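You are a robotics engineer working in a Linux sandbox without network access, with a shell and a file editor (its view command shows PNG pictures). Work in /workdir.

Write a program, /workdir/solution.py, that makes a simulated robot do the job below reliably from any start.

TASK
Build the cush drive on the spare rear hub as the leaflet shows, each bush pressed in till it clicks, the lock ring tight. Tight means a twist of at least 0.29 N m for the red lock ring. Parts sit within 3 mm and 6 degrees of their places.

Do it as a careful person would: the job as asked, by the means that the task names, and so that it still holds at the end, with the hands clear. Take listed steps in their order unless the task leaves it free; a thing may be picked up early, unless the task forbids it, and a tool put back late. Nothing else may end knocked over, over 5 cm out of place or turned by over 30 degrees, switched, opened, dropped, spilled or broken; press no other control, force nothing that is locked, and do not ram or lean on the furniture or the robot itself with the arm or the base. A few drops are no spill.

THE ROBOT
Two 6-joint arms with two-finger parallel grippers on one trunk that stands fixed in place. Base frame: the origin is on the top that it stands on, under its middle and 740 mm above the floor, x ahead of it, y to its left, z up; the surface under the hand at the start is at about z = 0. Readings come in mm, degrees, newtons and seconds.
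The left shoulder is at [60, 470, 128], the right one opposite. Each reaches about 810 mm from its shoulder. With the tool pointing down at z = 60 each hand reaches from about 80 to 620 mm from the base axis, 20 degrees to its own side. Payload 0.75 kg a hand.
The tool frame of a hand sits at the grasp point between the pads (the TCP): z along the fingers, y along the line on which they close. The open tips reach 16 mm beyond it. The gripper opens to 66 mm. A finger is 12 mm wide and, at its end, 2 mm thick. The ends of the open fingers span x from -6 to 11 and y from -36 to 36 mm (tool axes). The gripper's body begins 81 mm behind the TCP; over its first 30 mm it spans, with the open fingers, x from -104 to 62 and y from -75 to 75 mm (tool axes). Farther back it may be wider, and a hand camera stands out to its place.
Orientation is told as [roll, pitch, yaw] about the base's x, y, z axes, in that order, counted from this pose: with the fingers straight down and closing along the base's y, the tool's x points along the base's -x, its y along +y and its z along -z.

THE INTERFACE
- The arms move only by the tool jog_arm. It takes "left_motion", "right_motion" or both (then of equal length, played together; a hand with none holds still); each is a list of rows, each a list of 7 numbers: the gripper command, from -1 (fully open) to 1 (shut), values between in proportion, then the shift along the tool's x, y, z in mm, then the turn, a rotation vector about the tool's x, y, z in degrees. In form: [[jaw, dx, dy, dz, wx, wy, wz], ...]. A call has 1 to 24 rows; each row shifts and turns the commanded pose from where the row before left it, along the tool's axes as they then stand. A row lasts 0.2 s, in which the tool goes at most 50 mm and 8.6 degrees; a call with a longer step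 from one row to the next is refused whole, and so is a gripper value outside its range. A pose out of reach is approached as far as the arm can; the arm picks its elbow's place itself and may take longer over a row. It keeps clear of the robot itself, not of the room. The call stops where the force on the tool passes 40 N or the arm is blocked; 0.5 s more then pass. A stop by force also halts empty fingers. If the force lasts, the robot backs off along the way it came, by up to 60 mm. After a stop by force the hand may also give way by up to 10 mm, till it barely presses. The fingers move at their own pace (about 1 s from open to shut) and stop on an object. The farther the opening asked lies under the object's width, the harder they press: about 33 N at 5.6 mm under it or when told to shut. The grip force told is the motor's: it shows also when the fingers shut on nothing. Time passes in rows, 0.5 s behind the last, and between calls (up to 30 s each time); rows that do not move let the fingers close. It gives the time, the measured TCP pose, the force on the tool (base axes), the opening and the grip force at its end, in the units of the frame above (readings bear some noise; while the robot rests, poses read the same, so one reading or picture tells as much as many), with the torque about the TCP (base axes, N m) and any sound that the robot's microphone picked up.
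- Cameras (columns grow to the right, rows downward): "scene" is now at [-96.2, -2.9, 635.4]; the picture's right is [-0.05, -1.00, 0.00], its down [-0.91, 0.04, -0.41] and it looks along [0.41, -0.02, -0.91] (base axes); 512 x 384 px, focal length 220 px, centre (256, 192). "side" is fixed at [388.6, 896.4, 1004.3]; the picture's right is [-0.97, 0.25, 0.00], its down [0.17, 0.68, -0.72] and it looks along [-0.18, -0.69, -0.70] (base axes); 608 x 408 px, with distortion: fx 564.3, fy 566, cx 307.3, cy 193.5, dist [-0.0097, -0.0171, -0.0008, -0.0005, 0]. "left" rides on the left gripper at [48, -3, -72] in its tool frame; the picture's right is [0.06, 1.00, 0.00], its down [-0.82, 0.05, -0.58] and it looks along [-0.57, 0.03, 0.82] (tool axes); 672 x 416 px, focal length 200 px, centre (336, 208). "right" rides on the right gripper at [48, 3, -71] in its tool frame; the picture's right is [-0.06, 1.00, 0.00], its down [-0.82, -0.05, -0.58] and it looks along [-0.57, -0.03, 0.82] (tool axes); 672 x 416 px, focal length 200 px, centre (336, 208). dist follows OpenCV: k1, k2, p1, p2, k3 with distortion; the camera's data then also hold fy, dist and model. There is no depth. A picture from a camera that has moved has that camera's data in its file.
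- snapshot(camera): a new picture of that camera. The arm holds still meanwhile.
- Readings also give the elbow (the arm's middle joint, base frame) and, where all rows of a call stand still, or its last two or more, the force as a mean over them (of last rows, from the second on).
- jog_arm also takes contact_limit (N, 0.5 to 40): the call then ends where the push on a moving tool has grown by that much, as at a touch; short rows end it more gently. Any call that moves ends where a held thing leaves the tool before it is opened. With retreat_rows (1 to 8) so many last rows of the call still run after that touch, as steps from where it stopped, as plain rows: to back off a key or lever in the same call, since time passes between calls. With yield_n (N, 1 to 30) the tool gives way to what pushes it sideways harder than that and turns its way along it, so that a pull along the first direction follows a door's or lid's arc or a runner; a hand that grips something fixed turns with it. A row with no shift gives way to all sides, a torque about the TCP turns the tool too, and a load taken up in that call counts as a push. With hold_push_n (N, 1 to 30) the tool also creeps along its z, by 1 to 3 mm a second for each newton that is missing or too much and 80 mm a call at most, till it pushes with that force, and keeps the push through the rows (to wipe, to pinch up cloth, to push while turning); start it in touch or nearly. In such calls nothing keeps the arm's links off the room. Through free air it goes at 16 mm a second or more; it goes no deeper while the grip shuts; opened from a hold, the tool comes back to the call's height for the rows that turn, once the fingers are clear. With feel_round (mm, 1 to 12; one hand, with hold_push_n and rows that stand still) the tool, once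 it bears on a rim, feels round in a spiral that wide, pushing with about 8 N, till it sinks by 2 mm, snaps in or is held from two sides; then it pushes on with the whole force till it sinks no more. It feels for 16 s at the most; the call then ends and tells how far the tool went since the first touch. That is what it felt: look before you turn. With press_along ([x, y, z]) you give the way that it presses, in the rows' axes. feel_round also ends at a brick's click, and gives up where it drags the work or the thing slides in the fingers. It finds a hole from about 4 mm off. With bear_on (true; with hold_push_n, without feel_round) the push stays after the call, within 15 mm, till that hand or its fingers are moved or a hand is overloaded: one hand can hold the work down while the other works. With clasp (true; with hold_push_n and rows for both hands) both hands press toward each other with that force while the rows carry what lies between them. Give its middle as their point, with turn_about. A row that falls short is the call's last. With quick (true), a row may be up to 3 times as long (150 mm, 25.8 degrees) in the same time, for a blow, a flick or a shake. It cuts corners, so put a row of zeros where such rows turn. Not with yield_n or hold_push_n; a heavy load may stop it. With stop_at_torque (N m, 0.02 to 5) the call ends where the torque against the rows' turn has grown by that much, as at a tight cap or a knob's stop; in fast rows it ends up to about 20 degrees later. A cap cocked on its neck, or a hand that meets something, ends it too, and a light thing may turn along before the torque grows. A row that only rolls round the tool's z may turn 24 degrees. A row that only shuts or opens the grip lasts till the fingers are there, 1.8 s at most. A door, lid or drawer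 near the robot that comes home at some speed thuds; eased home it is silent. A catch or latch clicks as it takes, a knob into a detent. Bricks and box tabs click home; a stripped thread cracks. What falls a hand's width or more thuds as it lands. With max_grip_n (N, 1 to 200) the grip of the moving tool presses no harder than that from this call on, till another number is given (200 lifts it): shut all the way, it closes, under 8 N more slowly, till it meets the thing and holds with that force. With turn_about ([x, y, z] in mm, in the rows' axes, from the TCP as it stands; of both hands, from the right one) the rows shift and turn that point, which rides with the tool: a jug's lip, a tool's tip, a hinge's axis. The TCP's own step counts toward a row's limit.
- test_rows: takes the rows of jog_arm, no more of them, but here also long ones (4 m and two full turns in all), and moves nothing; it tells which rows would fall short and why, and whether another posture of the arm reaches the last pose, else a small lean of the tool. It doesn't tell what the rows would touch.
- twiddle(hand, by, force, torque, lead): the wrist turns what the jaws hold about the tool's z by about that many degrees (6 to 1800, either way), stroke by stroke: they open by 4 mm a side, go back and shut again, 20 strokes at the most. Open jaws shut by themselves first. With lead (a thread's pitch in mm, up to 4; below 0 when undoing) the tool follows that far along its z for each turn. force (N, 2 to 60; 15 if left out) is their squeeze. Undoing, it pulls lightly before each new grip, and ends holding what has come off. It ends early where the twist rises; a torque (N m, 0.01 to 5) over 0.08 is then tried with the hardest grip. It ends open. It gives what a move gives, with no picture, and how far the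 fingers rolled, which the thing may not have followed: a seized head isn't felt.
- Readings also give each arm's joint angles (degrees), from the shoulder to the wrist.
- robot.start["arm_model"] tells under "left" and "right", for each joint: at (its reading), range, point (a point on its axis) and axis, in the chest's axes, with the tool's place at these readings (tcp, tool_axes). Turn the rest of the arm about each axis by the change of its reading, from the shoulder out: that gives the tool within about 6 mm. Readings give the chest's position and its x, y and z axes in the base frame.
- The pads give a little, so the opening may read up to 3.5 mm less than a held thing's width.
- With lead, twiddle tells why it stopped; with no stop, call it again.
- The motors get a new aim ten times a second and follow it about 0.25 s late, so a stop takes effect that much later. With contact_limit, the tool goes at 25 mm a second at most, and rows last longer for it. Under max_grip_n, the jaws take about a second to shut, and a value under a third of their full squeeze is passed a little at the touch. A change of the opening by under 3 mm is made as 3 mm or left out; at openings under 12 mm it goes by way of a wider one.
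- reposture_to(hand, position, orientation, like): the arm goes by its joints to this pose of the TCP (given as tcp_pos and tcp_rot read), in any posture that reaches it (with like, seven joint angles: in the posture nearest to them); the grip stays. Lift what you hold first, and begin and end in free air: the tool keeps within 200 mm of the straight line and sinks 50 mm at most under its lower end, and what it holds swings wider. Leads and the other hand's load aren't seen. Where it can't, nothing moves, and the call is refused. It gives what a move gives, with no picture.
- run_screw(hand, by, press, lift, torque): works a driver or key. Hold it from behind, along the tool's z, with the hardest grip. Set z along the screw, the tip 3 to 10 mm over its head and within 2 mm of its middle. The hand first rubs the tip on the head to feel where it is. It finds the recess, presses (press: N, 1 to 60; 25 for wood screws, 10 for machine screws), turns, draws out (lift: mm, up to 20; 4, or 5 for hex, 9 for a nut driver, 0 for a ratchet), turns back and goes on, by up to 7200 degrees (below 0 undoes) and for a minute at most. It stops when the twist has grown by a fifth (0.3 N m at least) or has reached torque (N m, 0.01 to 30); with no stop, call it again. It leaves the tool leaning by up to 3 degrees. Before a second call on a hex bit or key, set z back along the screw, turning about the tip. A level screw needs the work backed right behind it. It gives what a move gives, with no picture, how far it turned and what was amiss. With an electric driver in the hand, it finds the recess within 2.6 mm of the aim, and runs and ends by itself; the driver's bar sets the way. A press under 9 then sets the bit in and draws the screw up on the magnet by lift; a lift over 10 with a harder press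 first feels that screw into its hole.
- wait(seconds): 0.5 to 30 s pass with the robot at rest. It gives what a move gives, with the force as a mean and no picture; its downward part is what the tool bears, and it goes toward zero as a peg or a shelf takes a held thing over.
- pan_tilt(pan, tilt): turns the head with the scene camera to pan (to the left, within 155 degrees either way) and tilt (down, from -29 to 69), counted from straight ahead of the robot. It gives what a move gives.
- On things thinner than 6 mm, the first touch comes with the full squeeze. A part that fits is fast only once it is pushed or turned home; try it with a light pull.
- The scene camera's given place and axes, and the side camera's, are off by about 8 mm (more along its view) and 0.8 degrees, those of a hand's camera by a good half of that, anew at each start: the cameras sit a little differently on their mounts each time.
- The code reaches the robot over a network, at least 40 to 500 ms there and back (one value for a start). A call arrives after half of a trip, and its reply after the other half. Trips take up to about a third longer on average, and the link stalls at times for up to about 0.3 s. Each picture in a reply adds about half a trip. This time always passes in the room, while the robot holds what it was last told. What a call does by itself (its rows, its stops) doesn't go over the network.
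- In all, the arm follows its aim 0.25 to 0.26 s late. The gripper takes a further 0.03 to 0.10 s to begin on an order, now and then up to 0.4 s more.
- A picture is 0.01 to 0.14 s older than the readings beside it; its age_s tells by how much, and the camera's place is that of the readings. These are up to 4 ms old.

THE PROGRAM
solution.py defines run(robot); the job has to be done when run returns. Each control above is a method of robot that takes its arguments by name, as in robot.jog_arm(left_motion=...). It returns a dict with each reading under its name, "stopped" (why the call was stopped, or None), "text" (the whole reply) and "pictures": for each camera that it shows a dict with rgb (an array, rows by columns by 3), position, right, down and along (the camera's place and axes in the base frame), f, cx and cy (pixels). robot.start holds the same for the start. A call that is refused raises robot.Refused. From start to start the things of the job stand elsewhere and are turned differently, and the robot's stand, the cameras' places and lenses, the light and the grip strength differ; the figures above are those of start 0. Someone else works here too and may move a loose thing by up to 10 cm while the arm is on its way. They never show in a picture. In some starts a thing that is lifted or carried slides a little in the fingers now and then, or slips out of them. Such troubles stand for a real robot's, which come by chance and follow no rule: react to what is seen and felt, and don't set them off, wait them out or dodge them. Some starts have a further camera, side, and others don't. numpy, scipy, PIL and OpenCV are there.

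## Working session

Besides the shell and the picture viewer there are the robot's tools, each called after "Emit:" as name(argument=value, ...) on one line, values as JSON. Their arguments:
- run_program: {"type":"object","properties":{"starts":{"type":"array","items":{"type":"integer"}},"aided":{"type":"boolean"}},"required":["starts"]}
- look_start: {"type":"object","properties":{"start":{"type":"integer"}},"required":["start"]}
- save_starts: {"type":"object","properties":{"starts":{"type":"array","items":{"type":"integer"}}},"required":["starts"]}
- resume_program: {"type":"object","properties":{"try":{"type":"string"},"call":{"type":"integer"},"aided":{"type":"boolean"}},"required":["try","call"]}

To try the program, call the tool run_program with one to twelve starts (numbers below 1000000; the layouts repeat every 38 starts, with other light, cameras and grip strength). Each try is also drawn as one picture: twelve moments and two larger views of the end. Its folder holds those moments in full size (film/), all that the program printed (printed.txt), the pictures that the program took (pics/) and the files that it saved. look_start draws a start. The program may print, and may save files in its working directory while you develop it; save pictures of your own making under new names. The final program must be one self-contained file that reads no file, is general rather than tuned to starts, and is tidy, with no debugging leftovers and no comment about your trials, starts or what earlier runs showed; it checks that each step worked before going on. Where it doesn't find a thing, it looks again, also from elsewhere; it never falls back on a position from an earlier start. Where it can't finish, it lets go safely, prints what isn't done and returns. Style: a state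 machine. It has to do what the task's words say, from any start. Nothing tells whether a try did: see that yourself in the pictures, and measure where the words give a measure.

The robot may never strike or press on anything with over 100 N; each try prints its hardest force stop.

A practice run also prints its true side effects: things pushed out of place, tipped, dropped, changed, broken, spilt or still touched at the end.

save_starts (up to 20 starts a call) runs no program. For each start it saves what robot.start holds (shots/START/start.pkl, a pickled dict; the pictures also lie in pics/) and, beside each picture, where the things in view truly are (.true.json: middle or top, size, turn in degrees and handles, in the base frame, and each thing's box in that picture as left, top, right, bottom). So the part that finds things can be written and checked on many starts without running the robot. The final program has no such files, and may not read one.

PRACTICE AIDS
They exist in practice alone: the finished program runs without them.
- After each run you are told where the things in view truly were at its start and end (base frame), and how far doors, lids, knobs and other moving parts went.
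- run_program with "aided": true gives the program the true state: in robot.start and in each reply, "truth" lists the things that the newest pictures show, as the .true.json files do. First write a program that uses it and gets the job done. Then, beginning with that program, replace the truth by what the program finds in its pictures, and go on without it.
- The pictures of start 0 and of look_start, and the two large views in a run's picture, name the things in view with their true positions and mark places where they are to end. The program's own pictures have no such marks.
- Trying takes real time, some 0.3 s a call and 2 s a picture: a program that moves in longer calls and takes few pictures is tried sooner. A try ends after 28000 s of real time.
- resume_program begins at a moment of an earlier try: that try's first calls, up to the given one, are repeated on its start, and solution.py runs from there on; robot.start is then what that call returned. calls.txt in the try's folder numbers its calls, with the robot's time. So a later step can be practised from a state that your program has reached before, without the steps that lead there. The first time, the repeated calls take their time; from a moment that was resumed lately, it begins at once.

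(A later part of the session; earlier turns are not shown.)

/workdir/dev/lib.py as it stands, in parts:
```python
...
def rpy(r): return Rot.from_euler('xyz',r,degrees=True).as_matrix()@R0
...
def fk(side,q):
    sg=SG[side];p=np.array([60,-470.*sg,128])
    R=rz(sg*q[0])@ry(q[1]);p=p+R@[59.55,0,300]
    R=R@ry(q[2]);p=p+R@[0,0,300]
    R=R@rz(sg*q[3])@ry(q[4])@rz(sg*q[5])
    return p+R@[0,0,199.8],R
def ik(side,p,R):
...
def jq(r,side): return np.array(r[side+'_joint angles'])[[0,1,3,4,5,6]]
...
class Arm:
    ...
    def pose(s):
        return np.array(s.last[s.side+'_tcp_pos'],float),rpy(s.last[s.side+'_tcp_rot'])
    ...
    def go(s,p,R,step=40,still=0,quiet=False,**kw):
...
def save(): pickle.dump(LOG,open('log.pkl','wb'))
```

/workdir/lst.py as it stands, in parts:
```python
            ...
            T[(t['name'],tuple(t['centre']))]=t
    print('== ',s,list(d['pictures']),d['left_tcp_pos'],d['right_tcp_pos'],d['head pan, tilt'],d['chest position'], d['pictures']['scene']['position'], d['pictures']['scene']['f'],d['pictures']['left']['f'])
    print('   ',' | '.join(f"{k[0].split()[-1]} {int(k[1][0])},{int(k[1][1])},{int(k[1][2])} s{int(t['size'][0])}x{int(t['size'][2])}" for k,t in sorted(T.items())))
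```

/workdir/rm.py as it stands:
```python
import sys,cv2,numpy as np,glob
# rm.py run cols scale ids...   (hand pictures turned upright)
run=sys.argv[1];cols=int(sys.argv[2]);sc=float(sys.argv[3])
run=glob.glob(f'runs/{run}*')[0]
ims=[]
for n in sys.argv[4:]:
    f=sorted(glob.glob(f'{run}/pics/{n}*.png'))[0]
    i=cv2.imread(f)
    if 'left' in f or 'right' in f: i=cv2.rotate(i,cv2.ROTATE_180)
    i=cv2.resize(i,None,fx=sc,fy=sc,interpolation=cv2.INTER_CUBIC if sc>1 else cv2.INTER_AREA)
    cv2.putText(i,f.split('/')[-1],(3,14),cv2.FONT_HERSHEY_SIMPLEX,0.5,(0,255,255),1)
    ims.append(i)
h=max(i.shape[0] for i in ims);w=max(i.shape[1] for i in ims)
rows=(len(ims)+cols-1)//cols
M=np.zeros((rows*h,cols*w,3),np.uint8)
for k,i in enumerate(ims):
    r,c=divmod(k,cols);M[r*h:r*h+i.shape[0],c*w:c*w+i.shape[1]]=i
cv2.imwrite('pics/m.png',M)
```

```bash
cd /workdir; head -32 runs/004_start2/printed.txt; ls runs/004_start2/pics/*.png | xargs -n1 basename | tr '\n' ' '; f=($(ls runs/004_start2/pics/*left.png | xargs -n1 basename | cut -c1-3)); python3 rm.py 004 2 1 ${f[@]:1:7}
```

```text
l [399. 189. 150.] err [-1.6  2.4 10.5] dq [-0.15 -1.42  0.08  0.09  0.5  -0.36] F [-0.4, -1.2, 3.4] None 1.6
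l [420. 189.  90.] err [ 1.7 -0.6  9.6] dq [-0.12 -0.78 -0.68  0.11  0.61 -0.35] F [0.5, -0.8, 3.8] None 2.9
l [380. 189.  80.] err [ 2.5  1.  -8.7] dq [-0.58  1.77 -1.04  0.93  0.77 -0.98] F [6.0, -6.2, -1.5] None 4.3
l [350. 189.  70.] err [ 1.7  1.4 -8.4] dq [-0.5   1.41 -0.46  0.76 -0.12 -0.51] F [3.8, -7.2, -2.8] None 5.8
l [345. 189.  45.] err [ 1.2 -2.3  6.1] dq [-0.11 -0.89 -0.57  0.92 -0.2  -0.51] F [0.9, -1.4, 3.3] None 7.3
l [330. 189.  60.] err [ 0.5  0.1 -5.9] dq [-0.03  1.21 -0.23 -0.22  0.14  0.36] F [3.4, -6.2, -5.2] None 8.4
l [399. 230.  70.] err [-28.1 -12.2 -14. ] dq [ 13.23  -3.83  13.18 -69.63 -24.25  93.24] F [0.8, 1.1, -3.3] None 10.8
l [350. 200. 200.] err [-33.5 -19.   -7.8] dq [  8.56  -8.02  12.32  -6.29 -13.83  30.27] F [-4.8, 5.8, -3.3] None 13.4
l [540. 150. 150.] err [-26.2  49.5  25.9] dq [  1.32 -11.24  15.92 -13.45  -2.93  30.13] F [-6.3, 4.7, -1.9] None 15.3
l [570. 150. 200.] err [-35.7  61.4  28.8] dq [  0.78 -17.03  25.49 -13.08  -8.53  29.28] F [-6.5, 5.2, -4.7] None 16.6
l [560.  60. 200.] err [-2.5 64.6 40.6] dq [ -0.68 -12.31  18.34 -13.19  -2.01  25.94] F [-8.9, 11.8, -4.8] None 18.2
l [530.  40. 130.] err [18.7 48.7 45.1] dq [ -1.07  -3.29   1.29 -11.52   6.22  22.71] F [1.6, -1.2, 3.7] None 19.4
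l [350. 150. 220.] err [-15.3 -22.4 -13.6] dq [  6.4   -4.42   9.44  -6.61 -13.04  27.64] F [6.2, -7.8, 2.4] None 21.5
l [300.  20. 200.] err [ 29.8 -26.7   6.4] dq [ 1.23  3.59 -6.85 -7.38 -4.77 20.28] F [-5.5, 12.8, -4.9] None 23.0
l [300.  20. 160.] err [ 36.4 -32.4   4.6] dq [  0.93   5.67 -10.08  -7.43  -3.14  20.73] F [3.4, -7.0, 3.0] None 24.1
l [300.  20. 200.] err [ 32.4 -27.    2.7] dq [ 1.05  4.15 -7.14 -7.5  -4.81 20.7 ] F [-0.5, 1.3, -0.6] None 26.2
l [300.  20. 160.] err [ 36.9 -30.5   1. ] dq [ 0.88  5.61 -9.3  -7.7  -3.39 20.58] F [5.3, -9.7, 2.9] None 27.3
l [300.  20. 200.] err [ 32.7 -26.1   4.1] dq [ 1.04  4.11 -7.34 -7.66 -4.51 20.23] F [-4.7, 10.7, -5.3] None 29.5
l [300.  20. 160.] err [ 37.8 -31.6   5.2] dq [  0.79   5.64 -10.14  -7.53  -3.1   20.34] F [2.6, -7.9, 3.8] None 30.6
l [300.  20. 200.] err [ 31.3 -26.7   3.1] dq [ 1.15  4.08 -7.11 -7.53 -4.62 20.69] F [-0.8, 2.4, -1.1] None 32.7
l [300.  20. 160.] err [ 37.5 -31.8   1.6] dq [ 0.85  5.57 -9.32 -7.58 -3.8  20.58] F [3.4, -7.1, 3.1] None 33.8
l [300.  20. 200.] err [ 31.2 -27.   -0.3] dq [ 1.16  4.14 -6.57 -7.48 -5.01 20.15] F [-1.0, -1.0, 0.1] None 39.4
l [300.  20. 160.] err [ 37.8 -31.3   1.5] dq [ 0.81  5.64 -9.43 -7.61 -3.61 20.61] F [3.0, -7.8, 2.6] None 40.5
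l [300. 100. 200.] err [  4.1 -36.2 -16.3] dq [ 5.04  2.01  0.69 -7.4  -9.32 26.4 ] F [5.0, -10.8, 2.3] None 42.6
l [254. 302. 150.] err [-52.1 -66.6 -37.6] dq [ 23.54   1.26   7.21  -9.02 -15.36  48.3 ] F [4.1, -5.5, -0.3] None 44.5
l [254. 302.  60.] err [-36.3 -73.3 -27.8] dq [ 21.01   4.4    3.02 -11.8  -16.    49.99] F [-1.2, -1.2, 4.2] None 45.9
l [254. 302. 150.] err [-50.3 -63.  -43. ] dq [ 22.91   1.46   8.15  -9.17 -16.28  47.9 ] F [1.1, -1.2, -4.6] None 47.4
l [ 80.  73. 150.] err [  40.7 -107.8  -31.4] dq [  0.17  19.9  -23.31 -10.89  -0.65  22.64] F [-1.5, 10.0, -1.8] None 49.7
l [80. 73. 50.] err [  56.8 -119.1  -24. ] dq [ -1.63  20.56 -28.64 -11.62   3.48  23.41] F [0.3, -1.0, 2.5] None 51.2
l [ 80.  73. 200.] err [  32.7 -108.3  -52.4] dq [  1.14  22.33 -22.9  -10.79  -1.18  22.21] F [0.1, -1.0, -4.4] None 52.9
l [250. 300. 250.] err [-70.2 -61.1 -36.3] dq [ 27.4   -4.04  10.96  -8.78 -13.98  48.7 ] F [2.0, -6.9, 2.7] None 55.2
r [ 540. -120.  150.] err [-1.  -3.7 -2.1] dq [-0.19  0.01  0.16  0.1   0.76 -0.32] F [-9.3, -8.5, -1.9] None 58.2
000_left.png 000_right.png 000_scene.png 000_side.png 002_left.png 004_left.png 006_left.png 009_left.png 011_left.png 013_left.png 015_left.png 019_left.png 022_left.png 024_left.png 026_left.png 030_left.png 032_left.png 034_left.png 036_left.png 039_left.png 041_left.png 043_left.png 045_left.png 048_left.png 050_left.png 054_left.png 056_left.png 060_left.png 062_left.png 067_right.png 069_right.png 072_right.png 075_right.png 077_right.png 080_right.png 082_right.png 084_right.png 086_right.png 089_right.png 091_right.png 094_right.png 096_right.png 100_right.png 102_right.png 104_right.png 107_right.png 109_scene.png 
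```

View /workdir/pics/m.png

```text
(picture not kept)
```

```bash
cd /workdir; python3 rm.py 004 2 1 067 069 075 077 082 096 100 104
```

```text
(no output)
```

View /workdir/pics/m.png

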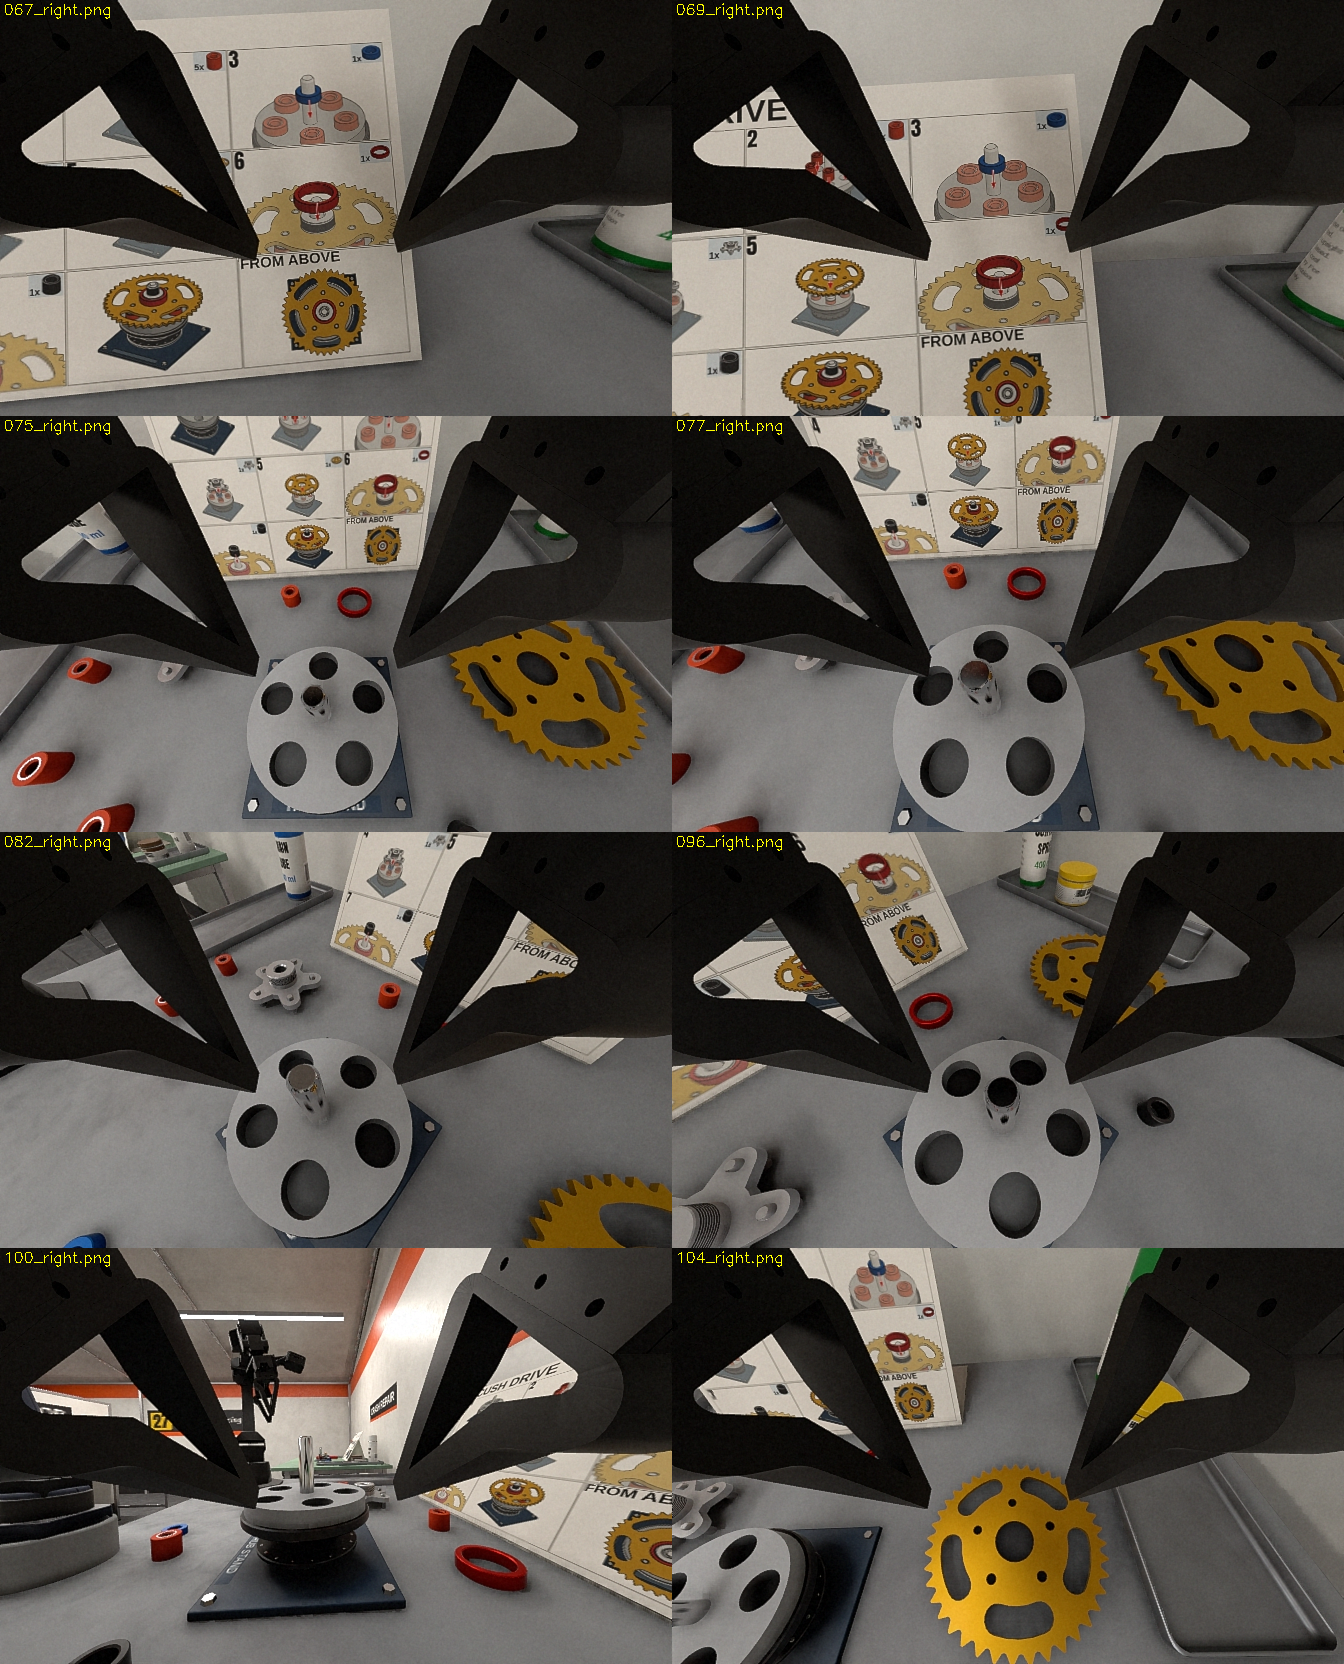

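```bash
cd /workdir; cat > dev/vis0.py <<'E'
import numpy as np,cv2,pickle,json,glob
from scipy.spatial.transform import Rotation as Rot
from scipy.optimize import least_squares
from scipy.ndimage import map_coordinates
np.set_printoptions(suppress=True,precision=2,linewidth=200)
class Cam:
    def __init__(s,pic):
        s.p=np.array(pic['position'],float)
        R=np.array([pic['right'],pic['down'],pic['along']],float).T
        s.R=Rot.from_matrix(R).as_matrix()
        s.f=pic['f'];s.c=np.array([pic['cx'],pic['cy']])-0.5;s.rgb=pic['rgb']
    def moved(s,x):
        import copy
        c=copy.copy(s);c.p=s.p+x[:3];c.R=Rot.from_rotvec(x[3:6],degrees=True).as_matrix()@s.R;return c
    def proj(s,P):
        q=(np.asarray(P,float)-s.p)@s.R
        return q[...,:2]/q[...,2:]*s.f+s.c
    def ray(s,uv):
        uv=np.asarray(uv,float);d=np.concatenate([(uv-s.c)/s.f,np.ones(uv.shape[:-1]+(1,))],-1)
        return d@s.R.T
    def on(s,uv,z):
        d=s.ray(uv);return s.p+d*((z-s.p[2])/d[...,2:])
def circ(c,r,n=40):
    a=np.arange(n)*2*np.pi/n
    N=np.stack([np.cos(a),np.sin(a),0*a],1)
    return np.asarray(c,float)+r*N,N
def edges(cam,img,P,N,w,pol=0):
    # search along image normal; returns found pixel, normal, strength
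    uv=cam.proj(P);T=np.cross([0,0,1.],N)
    t=cam.proj(P+0.1*T)-uv;t/=np.linalg.norm(t,axis=1)[:,None]
    n=np.stack([t[:,1],-t[:,0]],1);n*=np.sign(((cam.proj(P+0.1*N)-uv)*n).sum(1))[:,None]
    ss=np.arange(-w-1,w+1.01,0.25)
    v=0
    for k in (-1,0,1):
        X=uv[:,None]+ss[None,:,None]*n[:,None]+k*0.8*t[:,None]
        v=v+map_coordinates(img,[X[...,1],X[...,0]],order=1,mode='nearest')/3
    g=v[:,6:]-v[:,:-6];sm=ss[3:-3]
    g=np.abs(g) if np.all(pol==0) else g*np.reshape(pol,(-1,1))
    i=np.clip(g.argmax(1),1,g.shape[1]-2);k=np.arange(len(i))
    a,b,c=g[k,i-1],g[k,i],g[k,i+1]
    d=np.clip(0.5*(a-c)/np.minimum(a-2*b+c,-1e-9),-1,1)
    off=sm[i]+0.25*d
    H,W=img.shape
    ok=(uv[:,0]>2)&(uv[:,0]<W-3)&(uv[:,1]>2)&(uv[:,1]<H-3)
    return uv+off[:,None]*n,n,b*ok
def draw(cam,Ps,sc=3,box=None,cols=None):
    im=cv2.resize(cam.rgb[...,::-1].copy(),None,fx=sc,fy=sc,interpolation=cv2.INTER_CUBIC)
    for j,P in enumerate(Ps):
        for u in (cam.proj(P)+.5)*sc-.5:
            if np.isfinite(u).all() and abs(u).max()<1e4: cv2.circle(im,tuple((u*16).astype(int)),12,(0,255,0) if cols is None else cols[j],-1,cv2.LINE_AA,4)
    if box: im=im[box[1]*sc:box[3]*sc,box[0]*sc:box[2]*sc]
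    return cv2.rotate(im,cv2.ROTATE_180)
E
cat > dev/t1.py <<'E'
import sys; sys.path.insert(0,'/workdir/dev')
from vis0 import *
from lib import rpy,rv
# given mounts
for s in range(0,28,3):
    d=pickle.load(open(f'shots/{s}/start.pkl','rb'))
    for side in ('left','right'):
        c=Cam(d['pictures'][side]);R=rpy(d[side+'_tcp_rot'])
        print(s,side,R.T@(c.p-d[side+'_tcp_pos']),(R.T@c.R).T.ravel(),c.f,c.c)
LOG=pickle.load(open('runs/004_start2/log.pkl','rb'))
S=[l for l in LOG if l[0]=='snap']
for i,l in enumerate(S): print(i,l[1],l[4][l[1]+'_tcp_pos'],l[4][l[1]+'_tcp_rot'],l[7])
E
python3 dev/t1.py
```

```text
0 left [ 47.28  -3.23 -73.09] [ 0.06  1.    0.   -0.82  0.05 -0.57 -0.57  0.03  0.82] 200.0 [335.5 207.5]
0 right [ 48.38   2.77 -72.27] [-0.06  1.   -0.   -0.82 -0.05 -0.57 -0.57 -0.03  0.82] 200.0 [335.5 207.5]
3 left [ 47.48  -3.32 -72.97] [ 0.06  1.   -0.   -0.82  0.05 -0.58 -0.57  0.03  0.82] 200.0 [335.5 207.5]
3 right [ 48.11   3.12 -72.41] [-0.06  1.    0.   -0.82 -0.05 -0.58 -0.57 -0.04  0.82] 200.0 [335.5 207.5]
6 left [ 47.4   -3.15 -72.6 ] [ 0.06  1.    0.   -0.82  0.05 -0.58 -0.57  0.03  0.82] 200.0 [335.5 207.5]
6 right [ 48.29   2.98 -72.38] [-0.06  1.   -0.   -0.82 -0.05 -0.57 -0.57 -0.03  0.82] 200.0 [335.5 207.5]
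9 left [ 47.14  -3.44 -72.93] [ 0.06  1.   -0.   -0.82  0.05 -0.57 -0.57  0.04  0.82] 200.0 [335.5 207.5]
9 right [ 48.31   2.99 -72.61] [-0.06  1.   -0.   -0.82 -0.05 -0.57 -0.57 -0.03  0.82] 200.0 [335.5 207.5]
12 left [ 47.38  -3.46 -72.89] [ 0.06  1.   -0.   -0.82  0.05 -0.57 -0.57  0.04  0.82] 200.0 [335.5 207.5]
12 right [ 48.03   3.09 -72.33] [-0.06  1.   -0.   -0.82 -0.05 -0.58 -0.57 -0.03  0.82] 200.0 [335.5 207.5]
15 left [ 47.5   -3.36 -72.68] [ 0.06  1.   -0.   -0.82  0.05 -0.58 -0.57  0.04  0.82] 200.0 [335.5 207.5]
15 right [ 47.91   2.8  -72.37] [-0.06  1.   -0.   -0.82 -0.05 -0.57 -0.57 -0.03  0.82] 200.0 [335.5 207.5]
18 left [ 47.41  -3.31 -72.72] [ 0.06  1.   -0.   -0.82  0.05 -0.58 -0.57  0.04  0.82] 200.0 [335.5 207.5]
18 right [ 48.11   3.12 -72.41] [-0.06  1.   -0.   -0.82 -0.05 -0.57 -0.57 -0.03  0.82] 200.0 [335.5 207.5]
21 left [ 47.18  -3.53 -72.77] [ 0.06  1.   -0.   -0.82  0.05 -0.57 -0.57  0.04  0.82] 200.0 [335.5 207.5]
21 right [ 48.3    3.17 -72.56] [-0.06  1.    0.   -0.82 -0.05 -0.57 -0.57 -0.03  0.82] 200.0 [335.5 207.5]
24 left [ 47.31  -3.29 -72.7 ] [ 0.06  1.    0.   -0.82  0.05 -0.58 -0.57  0.03  0.82] 200.0 [335.5 207.5]
24 right [ 48.23   3.1  -72.38] [-0.06  1.   -0.   -0.82 -0.05 -0.58 -0.57 -0.03  0.82] 200.0 [335.5 207.5]
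27 left [ 47.5   -3.12 -73.01] [ 0.06  1.   -0.   -0.82  0.05 -0.57 -0.57  0.04  0.82] 200.0 [335.5 207.5]
27 right [ 47.95   3.3  -72.43] [-0.06  1.   -0.   -0.82 -0.05 -0.57 -0.57 -0.03  0.82] 200.0 [335.5 207.5]
0 left [397.4, 191.4, 160.5] [-0.6, -0.6, -0.2] 
1 left [421.7, 188.4, 99.6] [-0.6, -0.6, -0.2] 
2 left [382.5, 190.0, 71.3] [1.0, -18.5, 0.0] 
3 left [351.7, 190.4, 61.6] [1.0, -39.0, -0.1] 
4 left [346.2, 186.7, 51.1] [-2.3, -59.9, 2.5] 
5 left [330.5, 189.1, 54.1] [1.4, -59.9, -1.1] 
6 left [370.9, 217.8, 56.0] [5.0, -38.7, -42.3] 
7 left [513.8, 199.5, 175.9] [-8.7, -37.2, 25.0] 
8 left [534.3, 211.4, 228.8] [-9.1, -37.8, 25.5] 
9 left [557.5, 124.6, 240.6] [-10.7, -47.3, 27.8] 
10 left [548.7, 88.7, 175.1] [-11.5, -47.4, 28.8] 
11 left [329.8, -6.7, 206.4] [-7.1, -8.2, 20.8] 
12 left [336.4, -12.4, 164.6] [-6.6, -8.3, 20.6] 
13 left [332.4, -7.0, 202.7] [1.0, -10.7, -24.2] 
14 left [336.9, -10.5, 161.0] [1.8, -10.3, -25.2] 
15 left [332.7, -6.1, 204.1] [8.5, -6.7, -70.0] 
16 left [337.8, -11.6, 165.2] [8.5, -6.5, -70.6] 
17 left [331.3, -6.7, 203.1] [10.6, 1.1, -114.1] 
18 left [337.5, -11.8, 161.6] [10.6, 1.4, -114.9] 
19 left [331.2, -7.0, 199.7] [-10.4, -1.3, 65.3] 
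20 left [337.8, -11.3, 161.5] [-10.5, -1.5, 65.2] 
21 left [201.9, 235.4, 112.4] [-6.5, -8.3, 21.0] 
22 left [217.7, 228.7, 32.2] [-8.1, -8.5, 20.9] 
23 left [120.7, -34.8, 118.6] [-7.3, -8.8, 20.9] 
24 left [136.8, -46.1, 26.0] [-7.7, -8.6, 20.8] 
25 right [539.0, -123.7, 147.9] [-0.8, -29.3, 0.2] 
26 right [571.0, -118.2, 198.3] [-0.7, -29.8, 0.3] 
27 right [531.1, -32.9, 125.3] [-1.2, -39.1, 0.6] 
28 right [300.6, -23.1, 196.3] [-0.8, -0.4, 0.1] 
29 right [301.0, -22.2, 152.9] [-1.4, 0.0, 0.1] 
30 right [300.4, -20.1, 197.2] [-0.7, 0.5, 44.8] 
31 right [302.0, -18.2, 154.4] [-0.8, 1.0, 44.9] 
32 right [300.6, -20.1, 196.4] [-0.1, 0.9, 89.6] 
33 right [302.9, -16.6, 157.7] [-0.1, 0.8, 90.1] 
34 right [300.5, -20.4, 192.4] [0.8, 0.8, 134.5] 
35 right [301.6, -19.3, 149.8] [1.3, 0.9, 134.7] 
36 right [300.4, -19.7, 194.5] [-0.6, -0.7, -44.5] 
37 right [301.5, -18.4, 149.4] [-1.1, -0.9, -44.8] 
38 right [300.8, -159.7, 113.3] [-1.7, -49.7, 91.2] 
39 right [297.3, -136.2, 118.2] [0.0, -49.7, 89.8] 
40 right [336.3, -275.4, 199.6] [-0.1, -0.1, 0.3] 
41 right [339.0, -278.0, 124.1] [0.0, -0.3, -0.2] 
42 right [299.5, -396.0, 241.5] [-0.5, 1.4, -0.1] 
```

```bash
cd /workdir; cat > dev/t2.py <<'E'
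import sys; sys.path.insert(0,'/workdir/dev')
from vis0 import *
from lib import rpy,rv
LOG=pickle.load(open('runs/004_start2/log.pkl','rb'))
S=[l for l in LOG if l[0]=='snap']
def cam(i): return Cam(S[i][5][S[i][1]])
# manual pocket centres in upright picture 075
c=cam(28)
pts=np.array([[323,665-416],[368,696-416],[354,763-416],[287,764-416],[276,697-416]],float)
pts=np.array([671,415])-pts
for z in (60,70,80,90):
    P=c.on(pts,z);m=P.mean(0);print(z,m,np.linalg.norm(P-m,axis=1),np.degrees(np.arctan2(*(P-m)[:,1::-1].T)))
# bushes / ring vs truth
for i,uvs in ((28,[((290,589-416),(488,50,27)),((354,597-416),(474,-58,14)),((83,668-416),(366,324,27)),((30,768-416),(254,302,27)),((93,825-416),(205,205,27))]),):
    c=cam(i)
    for uv,P in uvs:
        print(c.on(np.array([671,415])-np.array(uv),P[2]),P)
E
python3 dev/t2.py
```

```text
60 [294.13 -10.51  60.  ] [49.59 49.06 49.34 49.27 49.07] [  -2.45  -74.06 -147.11  142.22   69.29]
70 [292.08 -10.9   70.  ] [47.2  46.71 46.97 46.9  46.71] [  -2.45  -74.06 -147.11  142.22   69.29]
80 [290.04 -11.29  80.  ] [44.82 44.35 44.6  44.54 44.36] [  -2.45  -74.06 -147.11  142.22   69.29]
90 [288.   -11.68  90.  ] [42.44 41.99 42.23 42.17 42.  ] [  -2.45  -74.06 -147.11  142.22   69.29]
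[497.81  41.    27.  ] (488, 50, 27)
[486.99 -67.21  14.  ] (474, -58, 14)
[369.29 289.18  27.  ] (366, 324, 27)
[266.35 271.59  27.  ] (254, 302, 27)
[222.16 186.78  27.  ] (205, 205, 27)
```

```bash
cd /workdir; cat > dev/t3.py <<'E'
import sys; sys.path.insert(0,'/workdir/dev')
from vis0 import *
from lib import rpy,rv,jq
LOG=pickle.load(open('runs/004_start2/log.pkl','rb'))
S=[l for l in LOG if l[0]=='snap']
def cam(i): return Cam(S[i][5][S[i][1]])
def hub(g,c=(290,-11.3,80),yaw=-2.0):
    Rp,rp,rr=g
    Ps=[];Ns=[];pol=[]
    for k in range(5):
        a=np.radians(yaw+72*k)
        P,N=circ(np.array(c)+[Rp*np.cos(a),Rp*np.sin(a),0],rp,30);Ps.append(P);Ns.append(N);pol+= [1]*30
    P,N=circ(c,rr,100);Ps.append(P);Ns.append(N);pol+=[-1]*100
    return np.vstack(Ps),np.vstack(Ns),np.array(pol)
g=np.array([44.5,15.5,68])
ids=list(range(28,38))+list(range(11,21))
X={i:np.zeros(6) for i in ids}
out=[]
for i in ids:
    c0=cam(i);img=cv2.GaussianBlur(c0.rgb.astype(np.float32).mean(2),(0,0),0.7)
    # coarse search
    best=None
    P,N,pol=hub(g)
    for dx in range(-24,25,3):
      for dy in range(-24,25,3):
       for dz in (-10,0,10):
        for dw in (-4,0,4):
          Q=Rot.from_euler('z',dw,degrees=True).apply(P-[290,-11.3,80])+[290+dx,-11.3+dy,80+dz]
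          a=c0.proj(Q+2*N);b=c0.proj(Q-2*N)
          v=(map_coordinates(img,a.T[::-1],order=0,mode='nearest')-map_coordinates(img,b.T[::-1],order=0,mode='nearest'))*pol
          sc=np.clip(v,-30,30).mean()
          if best is None or sc>best[0]: best=(sc,dx,dy,dz,dw)
    X[i]=np.array([-best[1],-best[2],-best[3],0,0,0.])
for rep in range(3):
  D={}
  for i in ids:
    c0=cam(i);img=cv2.GaussianBlur(c0.rgb.astype(np.float32).mean(2),(0,0),0.7)
    P,N,pol=hub(g)
    for w in ((10,8,6,4,3,2) if rep==0 else (3,2)):
        u,n,st=edges(c0.moved(X[i]),img,P,N,w,pol);ok=st>8
        f=lambda x:((c0.moved(x).proj(P)-u)*n).sum(1)[ok]
        X[i]=least_squares(f,X[i],loss='cauchy',f_scale=w/6).x
    D[i]=(u,n,ok,c0)
  def F(v):
    P,N,pol=hub([44.5,v[0],v[1]])
    return np.concatenate([((D[i][3].moved(v[2+6*k:8+6*k]).proj(P)-D[i][0])*D[i][1]).sum(1)[D[i][2]] for k,i in enumerate(ids)])
  r=least_squares(F,np.concatenate([g[1:]]+[X[i] for i in ids]),loss='cauchy',f_scale=0.3,max_nfev=15)
  g[1:]=r.x[:2]
  for k,i in enumerate(ids): X[i]=r.x[2+6*k:8+6*k]
  print(g,np.median(abs(r.fun)))
for i in ids:
    c0=cam(i);side=S[i][1];tcp=np.array(S[i][4][side+'_tcp_pos'])
    Q=Rot.from_rotvec(X[i][3:],degrees=True).as_matrix()
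    print(i,side,X[i],'tcp err',X[i][:3]+Q@(tcp-c0.p)+c0.p-tcp,jq(S[i][4],side))
P,N,pol=hub(g)
ims=[draw(cam(i).moved(X[i]),[P],2,(200,0,480,230)) for i in ids[::2]]
cv2.imwrite('pics/m.png',np.vstack([np.hstack(ims[k:k+3]) for k in (0,3,6)]))
pickle.dump(X,open('dev/X004.pkl','wb'))
E
time python3 dev/t3.py
```

```text
[44.5  14.6  65.84] 0.09954847393314886
[44.5  14.6  65.77] 0.08680520445842876
[44.5  14.6  65.77] 0.08728386114294373
28 right [ 7.51 -9.96  3.04  2.83  2.41  0.62] tcp err [ 4.47 -5.85  0.93] [62.  33.  47.7 -0.7 99.9 61.7]
29 right [ 7.06 -8.87  4.89  2.82  2.38  0.19] tcp err [ 4.08 -5.16  2.81] [62.  32.9 56.1 -0.7 92.2 61.8]
30 right [ 9.13 -4.11  0.84  2.82  2.22  0.62] tcp err [ 5.95 -0.14  1.1 ] [ 62.1  34.1  45.5  -0.5 101.1  17.1]
31 right [ 8.84 -3.44  2.52  2.86  2.37  0.2 ] tcp err [5.74 0.28 2.69] [62.  33.9 54.1 -0.5 93.2 17. ]
32 right [ 6.61  1.36 -0.85  2.86  2.36  0.62] tcp err [3.11 4.98 1.53] [ 62.1  34.1  45.7  -0.5 100.9 -27.7]
33 right [6.59 1.85 0.58 2.89 2.46 0.28] tcp err [3.34 5.39 2.99] [ 62.   33.9  53.5  -0.5  93.3 -28.1]
34 right [ 1.24  3.04 -1.68  3.    2.48  0.6 ] tcp err [-2.24  6.45  1.7 ] [ 62.1  34.1  46.5  -0.5 100.4 -72.6]
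35 right [0.86 3.58 0.14 2.96 2.45 0.13] tcp err [-2.2   7.08  3.44] [ 62.   33.9  55.   -0.5  92.6 -72.7]
36 right [  2.17 -12.17   4.1    2.67   2.46   0.61] tcp err [-0.61 -8.42  1.12] [ 62.1  34.1  46.1  -0.5 100.6 106.5]
37 right [  2.34 -11.37   6.07   2.73   2.53   0.18] tcp err [-0.7  -7.86  3.01] [ 62.1  33.9  55.1  -0.5  92.3 106.8]
11 left [ 6.02  1.43 -9.12  2.44 -1.59 -0.53] tcp err [ 7.97  3.65 -6.83] [63.2 37.1 39.2 -7.4 95.7 82.2]
12 left [ 5.55  1.36 -7.66  2.55 -1.7  -0.91] tcp err [ 7.67  3.26 -5.26] [62.9 37.8 46.  -7.4 88.7 82.6]
13 left [ 7.93 -1.24 -7.63  2.19 -1.98 -0.51] tcp err [ 9.91  0.64 -6.38] [63.  37.6 39.  -7.5 95.7 37.6]
14 left [ 8.16 -2.02 -5.55  2.43 -2.01 -0.85] tcp err [10.02 -0.29 -4.36] [62.8 37.8 46.6 -7.6 88.5 37.4]
15 left [ 7.08 -5.95 -6.31  2.08 -2.17 -0.51] tcp err [ 9.19 -3.83 -6.74] [63.  37.6 38.8 -7.6 95.9 -7.9]
16 left [ 6.76 -6.14 -4.62  2.16 -2.34 -0.9 ] tcp err [ 8.68 -4.2  -5.04] [62.7 37.8 45.9 -7.5 88.7 -7.8]
17 left [ 3.17 -7.79 -5.98  1.52 -2.22 -0.58] tcp err [ 5.5  -5.83 -7.35] [ 63.1  37.6  38.9  -7.6  95.9 -52.5]
18 left [ 2.53 -8.52 -4.01  1.68 -2.46 -1.01] tcp err [ 4.78 -6.36 -5.53] [ 62.8  37.8  46.6  -7.6  88.1 -52.6]
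19 left [ 1.89  2.9  -9.53  1.95 -1.24 -0.67] tcp err [ 3.89  4.95 -7.47] [ 63.1  37.6  39.5  -7.4  95.4 127. ]
20 left [ 1.47  3.07 -8.14  2.01 -1.27 -1.02] tcp err [ 3.74  4.94 -6.  ] [ 62.7  37.8  46.5  -7.6  88.2 127.4]
real	0m10.873s
user	0m15.320s
sys	0m0.154s
```

View /workdir/pics/m.png

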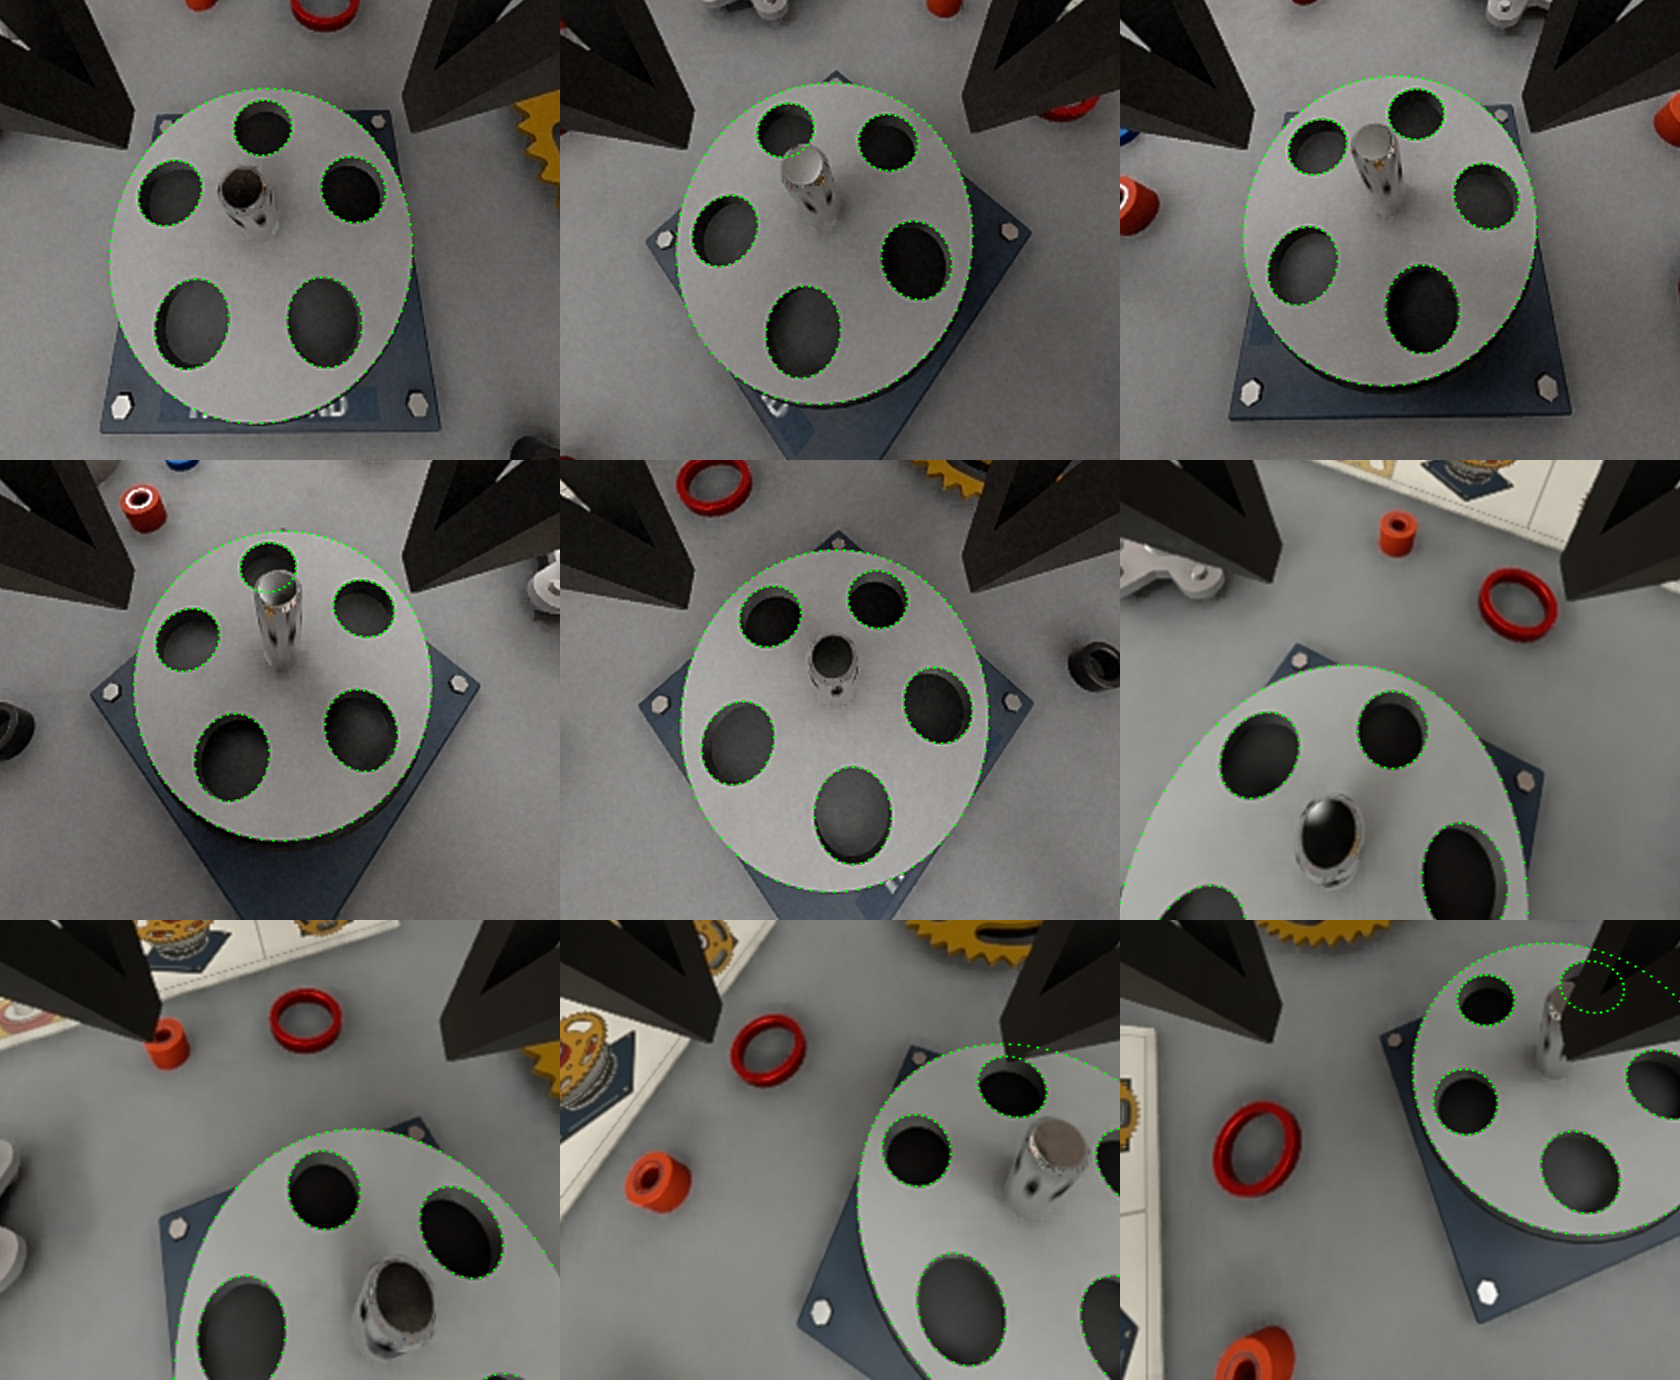

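```bash
cd /workdir; cat > solution.py <<'E'
import sys; sys.path.insert(0,'/workdir/dev')
from lib import *
def run(robot):
    L=Arm(robot,'left');A=Arm(robot,'right')
    R=rpy([0,0,0])
    A.go([300,-200,200],R)
    A.go([300,-50,160],R)
    A.go([300,-50,160],R,still=5)
    A.go([300,-50,160],R,still=5)
    q0=ik('right',np.array([300,-50,160.]),R)
    for j,st in ((0,.15),(1,.4),(2,.4),(3,.25),(4,.3),(5,.25)):
        q=q0.copy()
        print('joint',j)
        for d in [1]*6+[-1]*12+[1]*6:
            q[j]+=d*st
            p,Q=fk('right',q)
            A.go(p,Q,quiet=True)
            m=ik('right',*A.pose())
            print('%.2f'%(q[j]-q0[j]),(m-q0).round(2),A.last['right_ft_force'])
    save()
E
```

```text
(no output)
```

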